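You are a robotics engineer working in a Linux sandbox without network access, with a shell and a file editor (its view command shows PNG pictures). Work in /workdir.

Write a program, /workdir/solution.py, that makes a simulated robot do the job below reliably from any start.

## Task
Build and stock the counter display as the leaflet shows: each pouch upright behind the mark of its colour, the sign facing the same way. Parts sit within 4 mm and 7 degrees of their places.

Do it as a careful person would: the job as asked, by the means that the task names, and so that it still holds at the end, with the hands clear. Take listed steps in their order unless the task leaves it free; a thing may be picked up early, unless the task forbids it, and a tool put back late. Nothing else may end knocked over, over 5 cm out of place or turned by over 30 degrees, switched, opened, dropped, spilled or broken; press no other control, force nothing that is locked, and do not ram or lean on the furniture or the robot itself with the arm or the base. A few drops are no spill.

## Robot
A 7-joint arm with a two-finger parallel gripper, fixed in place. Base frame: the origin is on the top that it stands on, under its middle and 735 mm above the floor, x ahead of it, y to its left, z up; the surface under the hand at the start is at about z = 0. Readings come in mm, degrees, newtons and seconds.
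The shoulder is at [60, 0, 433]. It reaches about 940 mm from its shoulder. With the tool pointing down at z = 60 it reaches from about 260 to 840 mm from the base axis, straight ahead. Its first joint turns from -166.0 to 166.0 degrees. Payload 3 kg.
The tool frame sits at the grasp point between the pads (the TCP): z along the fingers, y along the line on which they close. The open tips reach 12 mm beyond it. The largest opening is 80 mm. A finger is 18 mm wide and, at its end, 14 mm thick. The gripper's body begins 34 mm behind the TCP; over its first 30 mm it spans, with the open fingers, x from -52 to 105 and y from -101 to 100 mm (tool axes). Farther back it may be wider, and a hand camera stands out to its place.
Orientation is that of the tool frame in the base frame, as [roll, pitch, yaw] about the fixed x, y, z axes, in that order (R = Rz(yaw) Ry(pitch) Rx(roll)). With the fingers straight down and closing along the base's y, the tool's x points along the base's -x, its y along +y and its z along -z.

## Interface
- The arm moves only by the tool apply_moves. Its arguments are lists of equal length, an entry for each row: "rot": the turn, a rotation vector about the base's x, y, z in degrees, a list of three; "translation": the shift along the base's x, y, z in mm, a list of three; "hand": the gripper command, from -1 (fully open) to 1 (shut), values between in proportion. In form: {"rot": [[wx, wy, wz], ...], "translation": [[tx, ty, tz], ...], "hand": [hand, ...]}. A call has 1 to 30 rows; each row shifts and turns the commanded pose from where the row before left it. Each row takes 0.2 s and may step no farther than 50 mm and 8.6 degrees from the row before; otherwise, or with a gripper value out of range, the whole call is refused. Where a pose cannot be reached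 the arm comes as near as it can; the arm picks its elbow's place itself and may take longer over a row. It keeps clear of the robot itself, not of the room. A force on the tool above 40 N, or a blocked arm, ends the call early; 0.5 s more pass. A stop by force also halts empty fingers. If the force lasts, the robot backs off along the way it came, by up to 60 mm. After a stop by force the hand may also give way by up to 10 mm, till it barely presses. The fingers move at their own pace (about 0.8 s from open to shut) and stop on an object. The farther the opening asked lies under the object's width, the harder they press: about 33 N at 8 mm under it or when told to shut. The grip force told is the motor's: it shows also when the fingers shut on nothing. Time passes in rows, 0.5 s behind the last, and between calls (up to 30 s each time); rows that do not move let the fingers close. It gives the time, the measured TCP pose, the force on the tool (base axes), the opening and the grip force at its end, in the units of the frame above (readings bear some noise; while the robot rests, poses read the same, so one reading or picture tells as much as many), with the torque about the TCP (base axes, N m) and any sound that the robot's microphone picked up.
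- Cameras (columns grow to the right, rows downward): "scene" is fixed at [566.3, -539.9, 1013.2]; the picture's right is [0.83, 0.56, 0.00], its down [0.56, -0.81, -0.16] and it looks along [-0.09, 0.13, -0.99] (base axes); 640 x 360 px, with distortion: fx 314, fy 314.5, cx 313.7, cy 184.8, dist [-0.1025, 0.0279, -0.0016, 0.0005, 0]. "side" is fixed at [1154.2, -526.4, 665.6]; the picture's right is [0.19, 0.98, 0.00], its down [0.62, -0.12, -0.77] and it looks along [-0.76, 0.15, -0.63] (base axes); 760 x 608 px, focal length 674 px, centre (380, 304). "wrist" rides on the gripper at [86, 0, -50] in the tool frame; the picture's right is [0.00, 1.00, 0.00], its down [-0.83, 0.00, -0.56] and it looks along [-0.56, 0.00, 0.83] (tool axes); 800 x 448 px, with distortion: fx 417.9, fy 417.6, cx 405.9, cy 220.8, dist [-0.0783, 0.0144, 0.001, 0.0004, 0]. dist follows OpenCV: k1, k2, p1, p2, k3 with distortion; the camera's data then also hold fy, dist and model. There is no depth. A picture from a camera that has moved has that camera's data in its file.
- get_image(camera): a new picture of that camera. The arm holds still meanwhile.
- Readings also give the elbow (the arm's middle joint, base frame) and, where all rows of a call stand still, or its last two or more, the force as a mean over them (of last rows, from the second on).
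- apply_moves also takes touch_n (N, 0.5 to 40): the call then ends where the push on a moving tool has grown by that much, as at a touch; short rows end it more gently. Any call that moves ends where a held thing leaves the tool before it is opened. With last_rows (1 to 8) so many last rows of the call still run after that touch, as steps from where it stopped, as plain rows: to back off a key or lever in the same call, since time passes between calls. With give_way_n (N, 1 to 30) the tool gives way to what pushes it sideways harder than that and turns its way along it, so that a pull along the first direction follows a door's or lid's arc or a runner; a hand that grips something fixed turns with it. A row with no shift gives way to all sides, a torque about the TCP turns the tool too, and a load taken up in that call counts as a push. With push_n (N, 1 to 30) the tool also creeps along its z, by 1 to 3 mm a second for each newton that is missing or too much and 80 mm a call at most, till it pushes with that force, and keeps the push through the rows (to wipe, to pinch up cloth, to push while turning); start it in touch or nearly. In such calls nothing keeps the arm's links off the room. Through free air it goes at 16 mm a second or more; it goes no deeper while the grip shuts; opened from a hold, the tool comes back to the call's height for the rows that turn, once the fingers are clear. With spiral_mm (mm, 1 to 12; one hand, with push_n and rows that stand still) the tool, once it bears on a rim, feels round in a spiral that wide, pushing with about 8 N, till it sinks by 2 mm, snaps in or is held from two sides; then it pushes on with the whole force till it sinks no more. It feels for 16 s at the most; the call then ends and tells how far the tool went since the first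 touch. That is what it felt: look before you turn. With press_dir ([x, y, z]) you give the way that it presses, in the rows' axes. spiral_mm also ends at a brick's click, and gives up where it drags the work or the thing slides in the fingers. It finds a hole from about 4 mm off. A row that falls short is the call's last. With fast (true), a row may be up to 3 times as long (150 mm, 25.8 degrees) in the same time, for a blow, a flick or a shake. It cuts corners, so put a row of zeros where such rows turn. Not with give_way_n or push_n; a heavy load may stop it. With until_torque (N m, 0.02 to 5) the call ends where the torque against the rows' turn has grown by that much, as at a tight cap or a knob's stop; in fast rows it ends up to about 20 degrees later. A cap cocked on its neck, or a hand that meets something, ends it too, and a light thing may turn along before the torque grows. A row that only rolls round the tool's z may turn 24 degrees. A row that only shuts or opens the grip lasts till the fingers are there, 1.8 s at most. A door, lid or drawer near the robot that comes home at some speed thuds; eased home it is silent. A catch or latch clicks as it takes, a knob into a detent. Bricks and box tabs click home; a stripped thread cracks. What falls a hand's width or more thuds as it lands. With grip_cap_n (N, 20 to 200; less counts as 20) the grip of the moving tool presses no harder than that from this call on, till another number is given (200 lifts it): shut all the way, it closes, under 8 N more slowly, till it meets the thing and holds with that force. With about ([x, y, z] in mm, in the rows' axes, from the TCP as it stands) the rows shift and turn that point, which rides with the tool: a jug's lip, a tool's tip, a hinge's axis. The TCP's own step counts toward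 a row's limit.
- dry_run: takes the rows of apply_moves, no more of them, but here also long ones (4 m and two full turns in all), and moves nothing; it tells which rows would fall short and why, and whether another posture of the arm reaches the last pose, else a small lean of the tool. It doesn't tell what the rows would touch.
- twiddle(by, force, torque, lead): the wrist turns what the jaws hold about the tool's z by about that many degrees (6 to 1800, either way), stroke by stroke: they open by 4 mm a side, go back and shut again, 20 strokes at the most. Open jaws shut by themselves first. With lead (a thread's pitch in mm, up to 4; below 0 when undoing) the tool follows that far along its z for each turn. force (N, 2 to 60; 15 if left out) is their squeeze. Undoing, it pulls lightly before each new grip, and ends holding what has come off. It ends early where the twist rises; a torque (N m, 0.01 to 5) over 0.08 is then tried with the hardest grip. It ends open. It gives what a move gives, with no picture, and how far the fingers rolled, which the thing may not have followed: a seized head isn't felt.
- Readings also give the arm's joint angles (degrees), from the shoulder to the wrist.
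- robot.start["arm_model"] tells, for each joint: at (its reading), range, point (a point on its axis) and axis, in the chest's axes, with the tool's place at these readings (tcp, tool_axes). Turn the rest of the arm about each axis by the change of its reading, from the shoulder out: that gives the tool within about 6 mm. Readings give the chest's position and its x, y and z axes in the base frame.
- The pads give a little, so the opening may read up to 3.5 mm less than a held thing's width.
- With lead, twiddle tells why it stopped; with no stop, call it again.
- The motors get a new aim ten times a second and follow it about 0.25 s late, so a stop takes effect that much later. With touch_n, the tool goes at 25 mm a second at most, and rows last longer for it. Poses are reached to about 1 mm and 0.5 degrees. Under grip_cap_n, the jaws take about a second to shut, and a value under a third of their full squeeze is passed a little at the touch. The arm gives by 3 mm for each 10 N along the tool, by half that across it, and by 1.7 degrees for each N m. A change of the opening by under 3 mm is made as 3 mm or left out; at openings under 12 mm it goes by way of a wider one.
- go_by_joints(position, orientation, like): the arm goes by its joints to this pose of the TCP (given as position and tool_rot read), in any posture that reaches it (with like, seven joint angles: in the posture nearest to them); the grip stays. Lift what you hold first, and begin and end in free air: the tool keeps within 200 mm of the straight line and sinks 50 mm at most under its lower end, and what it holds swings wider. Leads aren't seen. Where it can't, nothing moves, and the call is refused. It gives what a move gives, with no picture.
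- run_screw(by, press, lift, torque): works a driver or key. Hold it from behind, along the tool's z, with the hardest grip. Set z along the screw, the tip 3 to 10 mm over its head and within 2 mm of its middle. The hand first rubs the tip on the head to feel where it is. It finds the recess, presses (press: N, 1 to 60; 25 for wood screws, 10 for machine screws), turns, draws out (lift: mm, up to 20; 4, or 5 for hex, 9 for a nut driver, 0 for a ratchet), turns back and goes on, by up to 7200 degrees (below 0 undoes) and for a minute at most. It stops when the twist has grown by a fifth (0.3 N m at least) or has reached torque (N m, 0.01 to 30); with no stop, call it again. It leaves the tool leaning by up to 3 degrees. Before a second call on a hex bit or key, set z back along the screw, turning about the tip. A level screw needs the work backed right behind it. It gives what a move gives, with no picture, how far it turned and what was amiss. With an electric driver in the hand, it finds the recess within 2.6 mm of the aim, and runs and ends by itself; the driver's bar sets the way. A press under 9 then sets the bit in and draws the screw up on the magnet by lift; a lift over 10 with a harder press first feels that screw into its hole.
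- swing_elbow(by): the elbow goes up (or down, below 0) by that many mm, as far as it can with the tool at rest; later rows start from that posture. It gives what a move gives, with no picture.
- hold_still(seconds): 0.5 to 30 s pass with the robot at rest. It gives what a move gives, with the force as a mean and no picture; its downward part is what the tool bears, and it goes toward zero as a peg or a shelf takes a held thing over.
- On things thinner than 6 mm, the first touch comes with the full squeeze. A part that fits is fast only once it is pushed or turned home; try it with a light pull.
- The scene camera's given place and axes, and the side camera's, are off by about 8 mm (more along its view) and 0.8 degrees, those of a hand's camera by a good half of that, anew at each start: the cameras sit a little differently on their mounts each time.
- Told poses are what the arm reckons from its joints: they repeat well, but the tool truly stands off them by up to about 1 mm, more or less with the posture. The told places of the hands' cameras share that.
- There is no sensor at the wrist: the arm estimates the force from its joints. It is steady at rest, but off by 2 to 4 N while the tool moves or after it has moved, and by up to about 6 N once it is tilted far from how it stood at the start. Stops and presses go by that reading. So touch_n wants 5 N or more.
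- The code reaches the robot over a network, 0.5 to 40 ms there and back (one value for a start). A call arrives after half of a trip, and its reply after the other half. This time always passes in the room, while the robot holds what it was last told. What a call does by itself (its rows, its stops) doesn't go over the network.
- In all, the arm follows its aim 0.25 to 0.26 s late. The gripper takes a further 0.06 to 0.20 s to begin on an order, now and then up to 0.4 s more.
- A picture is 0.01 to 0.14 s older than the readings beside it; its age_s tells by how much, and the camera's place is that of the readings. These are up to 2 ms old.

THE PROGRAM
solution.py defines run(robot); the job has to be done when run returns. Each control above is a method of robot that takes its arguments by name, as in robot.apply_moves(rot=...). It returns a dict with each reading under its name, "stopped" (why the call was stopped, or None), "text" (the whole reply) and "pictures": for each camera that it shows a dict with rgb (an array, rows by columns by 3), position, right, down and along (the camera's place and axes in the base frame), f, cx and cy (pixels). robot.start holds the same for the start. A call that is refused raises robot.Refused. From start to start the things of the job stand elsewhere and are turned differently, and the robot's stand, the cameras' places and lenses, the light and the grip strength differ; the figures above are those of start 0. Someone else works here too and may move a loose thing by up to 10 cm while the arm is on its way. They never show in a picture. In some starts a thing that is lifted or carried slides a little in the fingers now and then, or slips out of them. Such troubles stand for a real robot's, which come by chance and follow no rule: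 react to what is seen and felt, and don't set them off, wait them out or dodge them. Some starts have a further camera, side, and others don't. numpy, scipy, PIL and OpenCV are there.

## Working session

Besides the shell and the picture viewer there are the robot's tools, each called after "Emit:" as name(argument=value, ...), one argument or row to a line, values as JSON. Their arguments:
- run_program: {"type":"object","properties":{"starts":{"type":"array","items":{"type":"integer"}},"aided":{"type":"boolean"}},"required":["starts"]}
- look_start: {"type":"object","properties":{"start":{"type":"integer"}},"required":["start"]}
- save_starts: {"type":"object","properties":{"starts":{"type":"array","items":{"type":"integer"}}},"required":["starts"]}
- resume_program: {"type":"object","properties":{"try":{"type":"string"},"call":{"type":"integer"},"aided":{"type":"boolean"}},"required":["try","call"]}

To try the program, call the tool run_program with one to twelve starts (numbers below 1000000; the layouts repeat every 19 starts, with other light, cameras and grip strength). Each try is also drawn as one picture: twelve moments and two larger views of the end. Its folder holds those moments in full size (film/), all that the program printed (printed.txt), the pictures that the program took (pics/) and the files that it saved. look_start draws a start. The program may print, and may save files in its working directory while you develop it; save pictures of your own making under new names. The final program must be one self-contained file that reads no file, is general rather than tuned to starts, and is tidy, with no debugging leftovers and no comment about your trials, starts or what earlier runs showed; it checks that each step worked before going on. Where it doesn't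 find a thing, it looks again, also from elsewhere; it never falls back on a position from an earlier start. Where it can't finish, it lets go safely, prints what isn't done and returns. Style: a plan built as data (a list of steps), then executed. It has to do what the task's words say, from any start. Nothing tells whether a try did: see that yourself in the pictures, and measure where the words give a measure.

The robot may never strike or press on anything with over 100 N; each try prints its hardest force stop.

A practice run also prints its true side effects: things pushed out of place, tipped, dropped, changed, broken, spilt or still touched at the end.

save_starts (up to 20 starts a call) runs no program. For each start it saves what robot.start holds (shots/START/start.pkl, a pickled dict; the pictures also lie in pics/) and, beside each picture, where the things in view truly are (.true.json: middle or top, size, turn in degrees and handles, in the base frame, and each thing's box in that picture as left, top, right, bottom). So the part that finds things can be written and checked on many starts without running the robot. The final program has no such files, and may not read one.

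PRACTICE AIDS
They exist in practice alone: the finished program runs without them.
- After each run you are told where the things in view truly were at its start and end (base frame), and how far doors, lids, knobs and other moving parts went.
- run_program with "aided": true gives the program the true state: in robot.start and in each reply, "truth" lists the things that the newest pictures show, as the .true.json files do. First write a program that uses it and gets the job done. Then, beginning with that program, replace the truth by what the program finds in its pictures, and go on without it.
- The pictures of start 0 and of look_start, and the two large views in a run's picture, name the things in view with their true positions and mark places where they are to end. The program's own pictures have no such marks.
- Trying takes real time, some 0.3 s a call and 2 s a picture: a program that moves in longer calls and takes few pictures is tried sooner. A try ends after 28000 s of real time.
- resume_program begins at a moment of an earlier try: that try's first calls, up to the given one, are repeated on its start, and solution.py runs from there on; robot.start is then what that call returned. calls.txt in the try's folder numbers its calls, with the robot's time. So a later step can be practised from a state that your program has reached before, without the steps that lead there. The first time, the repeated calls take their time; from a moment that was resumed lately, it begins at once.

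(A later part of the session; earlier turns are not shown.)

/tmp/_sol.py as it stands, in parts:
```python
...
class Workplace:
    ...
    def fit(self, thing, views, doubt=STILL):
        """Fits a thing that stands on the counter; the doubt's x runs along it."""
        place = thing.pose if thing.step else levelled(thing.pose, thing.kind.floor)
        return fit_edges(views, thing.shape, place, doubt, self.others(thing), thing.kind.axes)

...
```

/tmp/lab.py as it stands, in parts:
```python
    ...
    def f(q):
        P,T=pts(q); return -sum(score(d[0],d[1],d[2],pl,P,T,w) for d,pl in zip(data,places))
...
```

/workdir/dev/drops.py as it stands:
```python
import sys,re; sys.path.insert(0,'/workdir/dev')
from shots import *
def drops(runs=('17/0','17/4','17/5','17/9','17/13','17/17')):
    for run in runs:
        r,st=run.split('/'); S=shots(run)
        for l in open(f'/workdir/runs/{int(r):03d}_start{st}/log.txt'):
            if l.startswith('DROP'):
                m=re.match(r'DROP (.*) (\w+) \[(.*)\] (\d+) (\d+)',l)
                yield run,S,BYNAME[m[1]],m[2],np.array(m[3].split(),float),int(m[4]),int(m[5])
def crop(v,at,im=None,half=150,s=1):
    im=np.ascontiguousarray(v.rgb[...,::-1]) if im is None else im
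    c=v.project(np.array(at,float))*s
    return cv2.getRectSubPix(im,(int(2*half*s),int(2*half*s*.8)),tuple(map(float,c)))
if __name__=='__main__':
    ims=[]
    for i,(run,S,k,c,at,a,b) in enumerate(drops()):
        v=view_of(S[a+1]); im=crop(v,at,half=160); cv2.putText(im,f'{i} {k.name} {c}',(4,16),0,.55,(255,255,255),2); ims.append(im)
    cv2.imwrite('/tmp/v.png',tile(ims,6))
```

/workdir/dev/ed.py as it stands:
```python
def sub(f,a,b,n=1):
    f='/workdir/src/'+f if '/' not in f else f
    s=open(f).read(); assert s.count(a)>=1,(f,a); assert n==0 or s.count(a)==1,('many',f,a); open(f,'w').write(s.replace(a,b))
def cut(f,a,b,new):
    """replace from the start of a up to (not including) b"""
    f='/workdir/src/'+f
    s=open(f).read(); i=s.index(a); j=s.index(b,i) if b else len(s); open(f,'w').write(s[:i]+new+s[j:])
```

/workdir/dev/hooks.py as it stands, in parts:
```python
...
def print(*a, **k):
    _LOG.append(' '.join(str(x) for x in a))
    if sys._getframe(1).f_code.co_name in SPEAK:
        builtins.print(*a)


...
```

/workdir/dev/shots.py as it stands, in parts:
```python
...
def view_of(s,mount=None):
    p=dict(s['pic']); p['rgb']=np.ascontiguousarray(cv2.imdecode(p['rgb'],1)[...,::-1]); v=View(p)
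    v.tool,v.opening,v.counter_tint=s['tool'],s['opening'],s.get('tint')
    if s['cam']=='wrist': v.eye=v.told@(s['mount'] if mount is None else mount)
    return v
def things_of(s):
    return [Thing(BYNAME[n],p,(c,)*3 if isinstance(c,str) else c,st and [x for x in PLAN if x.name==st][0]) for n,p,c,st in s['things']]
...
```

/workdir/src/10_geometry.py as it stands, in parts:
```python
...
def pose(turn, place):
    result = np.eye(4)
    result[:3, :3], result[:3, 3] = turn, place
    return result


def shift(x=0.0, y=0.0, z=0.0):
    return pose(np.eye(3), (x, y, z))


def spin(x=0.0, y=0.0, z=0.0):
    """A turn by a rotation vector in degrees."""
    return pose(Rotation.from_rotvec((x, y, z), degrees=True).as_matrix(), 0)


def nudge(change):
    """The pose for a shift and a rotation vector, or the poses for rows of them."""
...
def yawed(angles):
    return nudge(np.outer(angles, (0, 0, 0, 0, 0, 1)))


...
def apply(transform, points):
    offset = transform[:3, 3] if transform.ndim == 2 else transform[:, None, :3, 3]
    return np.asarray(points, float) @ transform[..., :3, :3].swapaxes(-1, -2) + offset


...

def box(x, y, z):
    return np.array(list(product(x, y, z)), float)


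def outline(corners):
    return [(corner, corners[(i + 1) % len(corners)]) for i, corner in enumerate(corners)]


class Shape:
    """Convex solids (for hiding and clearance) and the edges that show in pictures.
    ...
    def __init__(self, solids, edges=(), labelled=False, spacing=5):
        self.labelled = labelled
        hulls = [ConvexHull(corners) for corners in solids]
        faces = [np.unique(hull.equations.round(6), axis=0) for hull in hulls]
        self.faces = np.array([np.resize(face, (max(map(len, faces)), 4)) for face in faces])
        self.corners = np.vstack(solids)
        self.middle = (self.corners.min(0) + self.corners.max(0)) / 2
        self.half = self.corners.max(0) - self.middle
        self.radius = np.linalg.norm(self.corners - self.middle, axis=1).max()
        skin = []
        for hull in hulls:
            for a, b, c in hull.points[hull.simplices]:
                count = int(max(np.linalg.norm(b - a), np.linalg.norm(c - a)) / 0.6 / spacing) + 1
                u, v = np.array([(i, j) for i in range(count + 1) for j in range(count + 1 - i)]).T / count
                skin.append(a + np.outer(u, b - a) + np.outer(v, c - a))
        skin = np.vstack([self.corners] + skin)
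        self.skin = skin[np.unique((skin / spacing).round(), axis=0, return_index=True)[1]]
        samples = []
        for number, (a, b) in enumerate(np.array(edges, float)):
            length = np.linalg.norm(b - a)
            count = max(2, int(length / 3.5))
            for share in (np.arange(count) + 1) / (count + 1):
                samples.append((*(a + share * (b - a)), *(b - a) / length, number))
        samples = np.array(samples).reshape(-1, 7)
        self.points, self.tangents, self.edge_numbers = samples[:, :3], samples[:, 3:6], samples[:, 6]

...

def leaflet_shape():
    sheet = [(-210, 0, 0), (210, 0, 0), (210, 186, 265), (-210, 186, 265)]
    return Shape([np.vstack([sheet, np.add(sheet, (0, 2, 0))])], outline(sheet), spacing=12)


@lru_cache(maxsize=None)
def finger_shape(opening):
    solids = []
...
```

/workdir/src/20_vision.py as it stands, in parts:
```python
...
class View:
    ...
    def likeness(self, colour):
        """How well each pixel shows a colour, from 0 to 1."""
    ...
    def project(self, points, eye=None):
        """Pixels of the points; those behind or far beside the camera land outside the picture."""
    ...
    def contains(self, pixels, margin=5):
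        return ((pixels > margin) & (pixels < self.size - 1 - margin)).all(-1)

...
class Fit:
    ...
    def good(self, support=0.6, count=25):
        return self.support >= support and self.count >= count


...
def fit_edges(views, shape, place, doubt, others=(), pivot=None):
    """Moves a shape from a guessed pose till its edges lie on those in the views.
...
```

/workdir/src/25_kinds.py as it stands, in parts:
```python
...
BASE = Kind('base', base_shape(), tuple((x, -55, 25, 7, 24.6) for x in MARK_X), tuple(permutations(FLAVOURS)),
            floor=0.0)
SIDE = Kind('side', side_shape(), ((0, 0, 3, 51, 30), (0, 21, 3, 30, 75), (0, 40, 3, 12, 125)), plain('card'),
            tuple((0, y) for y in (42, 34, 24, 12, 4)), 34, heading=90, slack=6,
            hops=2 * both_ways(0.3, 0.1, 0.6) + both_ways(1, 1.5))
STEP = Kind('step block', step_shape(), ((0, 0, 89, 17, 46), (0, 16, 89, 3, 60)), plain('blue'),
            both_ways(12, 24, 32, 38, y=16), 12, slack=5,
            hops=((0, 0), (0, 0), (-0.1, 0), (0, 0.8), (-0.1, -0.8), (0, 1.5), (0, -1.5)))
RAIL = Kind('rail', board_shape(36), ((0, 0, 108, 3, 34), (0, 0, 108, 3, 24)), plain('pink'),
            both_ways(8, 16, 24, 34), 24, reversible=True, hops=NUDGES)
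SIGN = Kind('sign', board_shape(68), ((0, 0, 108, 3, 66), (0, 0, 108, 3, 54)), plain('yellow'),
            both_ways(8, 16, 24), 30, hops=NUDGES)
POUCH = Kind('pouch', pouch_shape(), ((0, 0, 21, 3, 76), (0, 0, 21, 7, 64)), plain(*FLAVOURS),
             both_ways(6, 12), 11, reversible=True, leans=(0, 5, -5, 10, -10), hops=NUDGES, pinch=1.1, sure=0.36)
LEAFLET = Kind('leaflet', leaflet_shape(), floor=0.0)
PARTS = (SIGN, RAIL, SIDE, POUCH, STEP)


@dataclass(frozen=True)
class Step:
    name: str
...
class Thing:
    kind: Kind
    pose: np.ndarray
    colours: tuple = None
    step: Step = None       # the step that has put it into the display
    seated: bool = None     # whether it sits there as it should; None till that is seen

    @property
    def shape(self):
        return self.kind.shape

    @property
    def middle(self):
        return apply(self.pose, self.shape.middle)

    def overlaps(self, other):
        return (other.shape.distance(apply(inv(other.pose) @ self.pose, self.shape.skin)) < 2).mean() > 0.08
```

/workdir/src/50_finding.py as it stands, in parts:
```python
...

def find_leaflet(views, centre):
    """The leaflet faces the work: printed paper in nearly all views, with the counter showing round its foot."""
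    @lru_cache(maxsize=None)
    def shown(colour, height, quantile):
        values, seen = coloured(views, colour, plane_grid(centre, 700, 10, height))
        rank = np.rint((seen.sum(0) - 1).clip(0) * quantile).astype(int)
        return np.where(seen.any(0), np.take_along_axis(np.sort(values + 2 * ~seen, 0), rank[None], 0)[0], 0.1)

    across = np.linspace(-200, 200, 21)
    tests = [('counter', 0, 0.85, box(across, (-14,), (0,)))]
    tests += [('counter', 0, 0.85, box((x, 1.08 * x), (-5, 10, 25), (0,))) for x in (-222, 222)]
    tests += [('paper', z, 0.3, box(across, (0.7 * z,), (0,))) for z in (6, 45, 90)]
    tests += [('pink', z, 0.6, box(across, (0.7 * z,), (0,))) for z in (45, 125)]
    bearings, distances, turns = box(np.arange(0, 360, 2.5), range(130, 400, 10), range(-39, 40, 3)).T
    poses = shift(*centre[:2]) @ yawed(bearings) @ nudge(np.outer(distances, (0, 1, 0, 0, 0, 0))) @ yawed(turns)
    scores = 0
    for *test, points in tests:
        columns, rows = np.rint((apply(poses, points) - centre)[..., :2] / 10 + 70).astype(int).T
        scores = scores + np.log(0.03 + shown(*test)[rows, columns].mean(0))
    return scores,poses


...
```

```bash
cd /workdir; python3 - <<'E'
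import sys; sys.path.insert(0,'/workdir/dev')
from ed import *
sub('50_finding.py',"    return scores,poses\n","""    fit = fit_edges(views, leaflet_shape(0), poses[scores.argmax()], (20, 7, 0.5, 0.5, 0.5, 3), known, np.eye(4))
    return Thing(LEAFLET, fit.pose) if scores.max() > -7.5 and fit.good(0.45) else None
""")
sub('50_finding.py',"def find_leaflet(views, centre):","def leaflet_in(views, centre, known):")
cut('10_geometry.py','def leaflet_shape','@lru_cache(maxsize=None)\ndef finger','''def leaflet_shape(margin):
    sheet = np.array([(-210 - margin, 0, 0), (210 + margin, 0, 0), (210 + margin, 186, 265), (-210 - margin, 186, 265)])
    return Shape([np.vstack([sheet - (0, margin, 0), sheet + (0, 2 + margin, 0)])], outline(sheet), spacing=12)


''')
sub('25_kinds.py',"leaflet_shape()","leaflet_shape(9)")
sub('25_kinds.py',"""    def overlaps(self""","""    def shows(self, colour):
        return self.kind is LEAFLET or colour == ('card' if self.kind is BASE else self.colours[0])

    def overlaps(self""")
sub('25_kinds.py',"""    seated: bool = None     # whether it sits there as it should; None till that is seen
""","""    seated: bool = None     # whether it sits there as it should; None till that is seen
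    astray: bool = False    # it does not stand upright on its tray
""")
sub('10_geometry.py',"""def box(x, y, z):""","""def tilt_of(place):
    return np.degrees(np.arccos(np.clip(place[2, 2], -1, 1)))


def box(x, y, z):""")
sub('25_kinds.py',"@dataclass(frozen=True)\nclass Step","""STANCES = (spin(), spin(y=90), spin(y=-90), spin(x=90), spin(x=-90), spin(x=180))


@dataclass(frozen=True)
class Step""")
sub('25_kinds.py',"PARTS = (SIGN, RAIL, SIDE, POUCH, STEP)\n\n\n","PARTS = (SIGN, RAIL, SIDE, POUCH, STEP)\n")
E
cat > src/55_astray.py <<'E'


# ---------------------------------------------------------------- finding parts that have fallen

@lru_cache(maxsize=None)
def facets(kind):
    """Points spread evenly over what is coloured of a part, and the normals there."""
    corners = np.vstack([kind.shape.points, box((-20, 20), (-5, 5), (7,))]) if kind is POUCH else kind.shape.corners
    hull = ConvexHull(corners)
    triangles = corners[hull.simplices]
    areas = np.linalg.norm(np.cross(triangles[:, 1] - triangles[:, 0], triangles[:, 2] - triangles[:, 0]), axis=1)
    chosen = np.searchsorted(np.cumsum(areas) / areas.sum(), (np.arange(140) + 0.5) / 140)
    shares = np.random.default_rng(0).dirichlet(np.ones(3), len(chosen))
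    return (shares[:, :, None] * triangles[chosen]).sum(1), hull.equations[chosen, :3]


class Evidence:
    """Where the views show a colour that no known thing accounts for."""

    def __init__(self, views, colour, known):
        self.layers = []
        for view in views:
            alike = view.depths([thing for thing in known if thing.shows(colour)])
            gain = np.clip(cv2.GaussianBlur(view.likeness(colour), (0, 0), 1.5) / 0.3 - 1, -1, 1)
            explained = cv2.dilate(np.isfinite(alike).astype(np.uint8), np.ones((7, 7))) > 0
            self.layers.append((view, np.where(explained, np.minimum(gain, 0.15), gain), view.depths(known)))

    def at(self, points):
        """For each view, from 1 where a point has that colour to -1 where it has not."""
        for view, gain, depths in self.layers:
            pixels = view.project(points)
            columns, rows = np.moveaxis(np.clip(np.rint(pixels), 0, view.size - 1).astype(int), -1, 0)
            shown = view.contains(pixels) & ((points - view.eye[:3, 3]) @ view.eye[:3, 2] < depths[rows, columns] + 5)
            yield view, np.where(shown, gain[rows, columns], -0.1)

    def score(self, kind, poses):
        """How much of that colour a part covers in each pose, less what else it covers."""
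        points, normals = facets(kind)
        points, total = apply(poses, points), 0
        for view, gains in self.at(points):
            sights = view.eye[:3, 3] - points.mean(1)
            sights = np.einsum('nij,ni->nj', poses[:, :3, :3], sights / np.linalg.norm(sights, axis=1, keepdims=True))
            total = total + (gains * (sights @ normals.T).clip(0)).mean(1)
        sunk = -apply(poses, kind.shape.hull)[..., 2].min(1)
        return 4 * total / len(self.layers) - 0.03 * sunk.clip(0)


def astray_guesses(views, kind, colour, centre, known):
    """Poses of any tilt in which a part would account for a colour: (score, pose), best first."""
    evidence, random = Evidence(views, colour, known), np.random.default_rng(0)
    grid = box(*[np.arange(middle - 260, middle + 261, 8) for middle in centre[:2]], np.arange(4, 190, 8))
    seeds = grid[np.mean([gains for _, gains in evidence.at(grid)], 0) > 0.3]
    if len(seeds) < 5:
        return []
    count, middle = 9000, shift(*kind.shape.middle)
    turns = nudge(random.normal(size=(count, 6)) * (0, 0, 0, 15, 15, 0)) @ yawed(random.uniform(0, 360, count))
    poses = turns @ random.choice(STANCES, count)
    poses[:, :3, 3] = random.choice(seeds, count) - np.einsum('nij,nj->ni', poses[:, :3, :3], random.choice(facets(kind)[0], count))
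    poses[:, 2, 3] -= apply(poses, kind.shape.hull)[..., 2].min(1).clip(max=0)
    scores = evidence.score(kind, poses)
    for keep, size in ((60, 10), (50, 8), (40, 6), (30, 5), (20, 4), (16, 3), (12, 2), (10, 2), (8, 1.5), (8, 1)):
        leaders = distinct(kind, poses[np.argsort(-scores)[:600]], keep)
        changes = random.normal(size=(keep, 1800 // keep, 6)) * size * random.uniform(0, 1.2, (keep, 1800 // keep, 6))
        changes[:, 0] = 0
        trials = leaders[:, None] @ middle @ nudge(changes[:len(leaders)].reshape(-1, 6)).reshape(len(leaders), -1, 4, 4) @ inv(middle)
        scores = evidence.score(kind, trials.reshape(-1, 4, 4)).reshape(len(leaders), -1)
        poses, scores = trials[np.arange(len(leaders)), scores.argmax(1)], scores.max(1)
    leaders = distinct(kind, poses[np.argsort(-scores)], 3)
    return list(zip(evidence.score(kind, leaders), leaders))


def distinct(kind, poses, count):
    """The first poses that put a part's box elsewhere than those before them."""
    corners = apply(poses, kind.shape.middle + box(*zip(-kind.shape.half, kind.shape.half)))
    chosen, left = [], np.ones(len(poses), bool)
    while left.any() and len(chosen) < count:
        chosen.append(left.argmax())
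        left &= np.linalg.norm(corners[:, :, None] - corners[chosen[-1]], axis=3).min(2).mean(1) > 7
    return poses[chosen]
E
python3 - <<'E'
import sys; sys.path.insert(0,'/workdir/dev')
from ed import *
sub('10_geometry.py',"        self.middle = (self.corners.min(0)","        self.hull = self.corners[ConvexHull(self.corners).vertices]\n        self.middle = (self.corners.min(0)")
E
cat > dev/astray.py <<'E'
import sys; sys.path.insert(0,'/workdir/dev')
from drops import *
def case(d):
    run,S,k,c,at,a,b=d
    V=[view_of(s) for s in S[a:b] if s['cam']=='wrist']; T=things_of(S[a])
    L=[t for s in S for t in s['truth'] if 'leaflet' in t['name']][0]
    T.append(Thing(LEAFLET,shift(*L['centre'][:2])@spin(z=L['yaw'])@shift(y=-96.5)))
    tr={tuple(t['centre']):t for s in S[a:b] for t in s['truth'] if KINDS.get(t['name']) is k and (k is not POUCH or COL[t['name']][0]==c)}
    tr=[t for t in tr.values() if not any(x.kind is k and np.linalg.norm(x.middle-t['centre'])<12 for x in T)]
    return V,T,tr
if __name__=='__main__':
  D=list(drops())
  for i in map(int,sys.argv[1:]) if sys.argv[1:] else range(len(D)):
    run,S,k,c,at,a,b=D[i]; V,T,tr=case(D[i]); t=time.time()
    G=astray_guesses(V,k,c,at,T)
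    print(i,k.name,'%.0fs'%(time.time()-t),[t['tilt'] for t in tr],' | '.join('%.2f e%.0f t%.0f'%(s,min([np.linalg.norm(apply(p,k.shape.middle)-t['centre']) for t in tr],default=-1),tilt_of(p)) for s,p in G))
E
python3 dev/astray.py
```

```text
0 side 4s [90] 0.29 e34 t92 | 0.28 e31 t92 | 0.28 e25 t91
1 rail 4s [0] 0.32 e4 t2 | 0.31 e4 t3 | 0.30 e19 t7
2 pouch 4s [90] 0.64 e5 t87 | 0.62 e7 t95 | 0.57 e5 t89
3 pouch 3s [90, 0] 0.84 e4 t92 | 0.83 e4 t90 | 0.76 e8 t98
4 sign 3s [90] 1.42 e2 t86 | 1.42 e6 t93 | 1.31 e13 t94
5 step block 3s [0] 0.73 e13 t28 | 0.69 e13 t15 | 0.69 e6 t13
6 step block 3s [78] 1.09 e2 t83 | 1.07 e7 t90 | 1.07 e2 t123
7 sign 3s [97] 1.45 e3 t92 | 1.39 e5 t77 | 1.34 e8 t91
8 pouch 3s [80] 0.51 e3 t83 | 0.45 e13 t78 | 0.44 e15 t88
9 pouch 3s [0] 0.39 e3 t3 | 0.38 e5 t176 | 0.37 e3 t67
10 side 3s [0] 0.36 e19 t117 | 0.35 e16 t117 | 0.34 e45 t112
11 rail 3s [0] 0.66 e2 t179 | 0.61 e18 t3 | 0.60 e10 t4
12 rail 3s [90, 92] 1.48 e3 t92 | 1.47 e16 t95 | 1.40 e9 t124
13 pouch 3s [90] 0.89 e2 t92 | 0.84 e1 t91 | 0.79 e11 t87
14 pouch 3s [90] 1.28 e2 t89 | 1.12 e12 t100 | 1.09 e3 t93
15 side 3s [91] 1.16 e9 t90 | 1.13 e3 t90 | 1.09 e9 t93
16 pouch 3s [86] 0.34 e11 t90 | 0.33 e4 t93 | 0.33 e9 t89
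17 step block 3s [90] 1.05 e5 t99 | 0.98 e9 t72 | 0.94 e16 t63
18 sign 3s [9] 0.96 e2 t172 | 0.85 e15 t172 | 0.77 e20 t8
19 pouch 3s [73] 0.81 e4 t79 | 0.79 e4 t75 | 0.78 e10 t85
20 pouch 3s [0] 0.31 e12 t160 | 0.30 e5 t166 | 0.30 e13 t168
21 side 3s [92] 1.25 e11 t95 | 1.19 e37 t92 | 1.16 e13 t89
22 rail 3s [90] 1.42 e3 t96 | 1.31 e17 t81 | 1.29 e1 t122
23 step block 3s [1] 0.84 e15 t174 | 0.83 e4 t1 | 0.82 e7 t11
24 sign 3s [0] 0.76 e3 t180 | 0.70 e4 t176 | 0.66 e7 t5
25 pouch 3s [101] 0.45 e2 t106 | 0.44 e7 t90 | 0.39 e13 t90
26 pouch 3s [0] 0.47 e8 t89 | 0.45 e7 t80 | 0.45 e8 t98
27 side 4s [99] 0.99 e9 t89 | 0.95 e9 t82 | 0.92 e5 t83
28 rail 4s [90] 1.36 e2 t91 | 1.29 e7 t85 | 1.24 e7 t94
29 rail 4s [0] 0.49 e3 t2 | 0.46 e19 t3 | 0.42 e17 t4
30 rail 3s [0, 90] 1.55 e2 t84 | 1.47 e9 t104 | 1.42 e22 t92
31 pouch 4s [99] 0.29 e187 t106 | 0.19 e194 t90 | 0.19 e199 t88
32 pouch 4s [90] 0.70 e5 t90 | 0.58 e5 t89 | 0.52 e2 t95
33 side 4s [91] 1.08 e36 t91 | 1.06 e38 t96 | 1.05 e36 t88
```

```bash
cd /workdir; cat > src/55_astray.py <<'E'


# ---------------------------------------------------------------- finding parts that have fallen

@lru_cache(maxsize=None)
def facets(kind):
    """Points spread evenly over what is coloured of a part, and the normals there.  A label counts most."""
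    corners = np.vstack([kind.shape.points, box((-20, 20), (-5, 5), (7,))]) if kind is POUCH else kind.shape.hull
    hull = ConvexHull(corners)
    triangles = corners[hull.simplices]
    areas = np.linalg.norm(np.cross(triangles[:, 1] - triangles[:, 0], triangles[:, 2] - triangles[:, 0]), axis=1)
    chosen = np.searchsorted(np.cumsum(areas) / areas.sum(), (np.arange(160) + 0.5) / 160)
    points = (np.random.default_rng(0).dirichlet(np.ones(3), len(chosen))[:, :, None] * triangles[chosen]).sum(1)
    weights = np.where(points[:, 2] > 61, 2.5, 0.7) if kind is POUCH else np.ones(len(points))
    return points, hull.equations[chosen, :3] * weights[:, None]


def distinct(kind, poses, count):
    """The first poses that put a part elsewhere than those before them."""
    marks = apply(poses, kind.shape.middle + box(*zip(-kind.shape.half, kind.shape.half)))
    chosen, left = [], np.ones(len(poses), bool)
    while left.any() and len(chosen) < count:
        chosen.append(left.argmax())
        left &= np.linalg.norm(marks[:, :, None] - marks[chosen[-1]], axis=3).min(2).mean(1) > 9
    return poses[chosen]


class Evidence:
    """Where the views show a part's colour that no known thing accounts for."""

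    def __init__(self, views, kind, colour, known):
        self.kind, self.random, self.layers = kind, np.random.default_rng(0), []
        for view in views:
            alike = np.isfinite(view.depths([thing for thing in known if thing.shows(colour)]))
            gains = np.interp(cv2.GaussianBlur(view.likeness(colour), (0, 0), 1.5), (0, 0.3, 0.9), (-1, 0, 1))
            explained = cv2.dilate(alike.astype(np.uint8), np.ones((7, 7))) > 0
            self.layers.append((view, np.where(explained, np.minimum(gains, 0.2), gains), view.depths(known)))

    def at(self, points):
        """For each view, from 1 where a point has that colour to -1 where it has not."""
        for view, gains, depths in self.layers:
            pixels = view.project(points)
            columns, rows = np.moveaxis(np.clip(np.rint(pixels), 0, view.size - 1).astype(int), -1, 0)
            shown = view.contains(pixels) & ((points - view.eye[:3, 3]) @ view.eye[:3, 2] < depths[rows, columns] + 5)
            yield view, np.where(shown, gains[rows, columns], -0.1)

    def sunk(self, poses):
        return -apply(poses, self.kind.shape.hull)[..., 2].min(1).clip(max=0)

    def score(self, poses):
        """How much of that colour the part covers in each pose, less what else it covers."""
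        points, normals = facets(self.kind)
        points, total = apply(poses, points), 0
        for view, gains in self.at(points):
            sights = view.eye[:3, 3] - points.mean(1)
            sights = np.einsum('nij,ni->nj', poses[:, :3, :3], sights / np.linalg.norm(sights, axis=1, keepdims=True))
            total = total + (gains * (sights @ normals.T).clip(0)).mean(1)
        return 4 * total / len(self.layers) - 0.03 * self.sunk(poses)

    def scatter(self, seeds, count=9000):
        """Poses near those in which a part may rest, each with some point of it on a seed; the best first."""
        random = self.random
        poses = nudge(random.normal(size=(count, 6)) * (0, 0, 0, 15, 15, 0)) @ yawed(random.uniform(0, 360, count))
        poses = poses @ random.choice(STANCES, count)
        anchors = np.einsum('nij,nj->ni', poses[:, :3, :3], random.choice(facets(self.kind)[0], count))
        poses[:, :3, 3] = random.choice(seeds, count) - anchors
        poses[:, 2, 3] += self.sunk(poses)
        return poses[np.argsort(-self.score(poses))]

    def improve(self, poses, sizes):
        """Lets each pose climb by random steps of these sizes; the best first."""
        middle, rows = shift(*self.kind.shape.middle), np.arange(len(poses))
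        for size in sizes:
            shape = (len(poses), 1500 // len(poses), 6)
            steps = size * self.random.normal(size=shape) * self.random.uniform(0, 1.2, shape)
            steps[:, 0] = 0
            trials = poses[:, None] @ middle @ nudge(steps.reshape(-1, 6)).reshape(*shape[:2], 4, 4) @ inv(middle)
            poses = trials[rows, self.score(trials.reshape(-1, 4, 4)).reshape(shape[:2]).argmax(1)]
        return poses[np.argsort(-self.score(poses))]


def find_astray(views, kind, colour, centre, known):
    """A part at any height and tilt, from its colour and its edges, or None."""
    evidence = Evidence(views, kind, colour, known)
    grid = box(*[np.arange(middle - 280, middle + 281, 8) for middle in centre[:2]], np.arange(4, 200, 8))
    seeds = grid[np.mean([gains for _, gains in evidence.at(grid)], 0) > 0.25]
    if len(seeds) < 5:
        return None
    poses = evidence.improve(distinct(kind, evidence.scatter(seeds), 50), (10, 8, 6))
    poses = evidence.improve(distinct(kind, poses, 14), (5, 4, 3))
    lengthwise = shift(*kind.shape.middle) @ spin(y=90 * (kind.shape.half.argmax() == 2))
    rolls = [lengthwise @ spin(z=end) @ spin(x=roll) @ inv(lengthwise) for end in (0, 180) for roll in range(0, 360, 90)]
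    poses = evidence.improve(np.array([place @ roll for place in distinct(kind, poses, 3) for roll in rolls]), (7, 5, 4, 3, 2, 1.5))
    scores, found = evidence.score(poses), []
    for place, score in zip(poses[:10], scores):
        if score > max(0.12, 0.6 * scores[0]):
            fit = fit_edges(views, kind.shape, place, (4, 4, 4, 4, 4, 4), known)
            fit = fit_edges(views, kind.shape, fit.pose, (1.5, 1.5, 1.5, 2, 2, 2), known)
            found.append((fit, score / scores[0], evidence.score(fit.pose[None])[0]))
    return found
E
python3 - <<'E'
s=open('/workdir/dev/astray.py').read()
s=s[:s.index("    G=astray_guesses")]+'''    G=find_astray(V,k,c,at,T) or []
    G.sort(key=lambda g:-(g[0].support+0.5*g[2]/max(x[2] for x in G)))
    print(i,k.name,'%.0fs'%(time.time()-t),[t['tilt'] for t in tr],' | '.join('s%.2f n%d c%.2f e%.0f t%.0f'%(f.support,f.count,c2,min([np.linalg.norm(apply(f.pose,k.shape.middle)-t['centre']) for t in tr],default=-1),tilt_of(f.pose)) for f,c1,c2 in G[:4]),flush=True)
    pickle.dump([(f.pose) for f,_,_ in G],open(f'/tmp/astray_{i}.pkl','wb'))
'''
open('/workdir/dev/astray.py','w').write(s)
E
(OMP_NUM_THREADS=1 python3 dev/astray.py $(seq 0 16) > /tmp/a1.txt &  OMP_NUM_THREADS=1 python3 dev/astray.py $(seq 17 33) > /tmp/a2.txt; wait); cat /tmp/a1.txt /tmp/a2.txt
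```

```text
Traceback (most recent call last):
  File "/workdir/dev/astray.py", line 16, in <module>
    G.sort(key=lambda g:-(g[0].support+0.5*g[2]/max(x[2] for x in G)))
    ~~~~~~^^^^^^^^^^^^^^^^^^^^^^^^^^^^^^^^^^^^^^^^^^^^^^^^^^^^^^^^^^^^
  File "/workdir/dev/astray.py", line 16, in <lambda>
    G.sort(key=lambda g:-(g[0].support+0.5*g[2]/max(x[2] for x in G)))
                                                ~~~^^^^^^^^^^^^^^^^^
ValueError: max() iterable argument is empty
Traceback (most recent call last):
  File "/workdir/dev/astray.py", line 16, in <module>
    G.sort(key=lambda g:-(g[0].support+0.5*g[2]/max(x[2] for x in G)))
    ~~~~~~^^^^^^^^^^^^^^^^^^^^^^^^^^^^^^^^^^^^^^^^^^^^^^^^^^^^^^^^^^^^
  File "/workdir/dev/astray.py", line 16, in <lambda>
    G.sort(key=lambda g:-(g[0].support+0.5*g[2]/max(x[2] for x in G)))
                                                ~~~^^^^^^^^^^^^^^^^^
ValueError: max() iterable argument is empty
```

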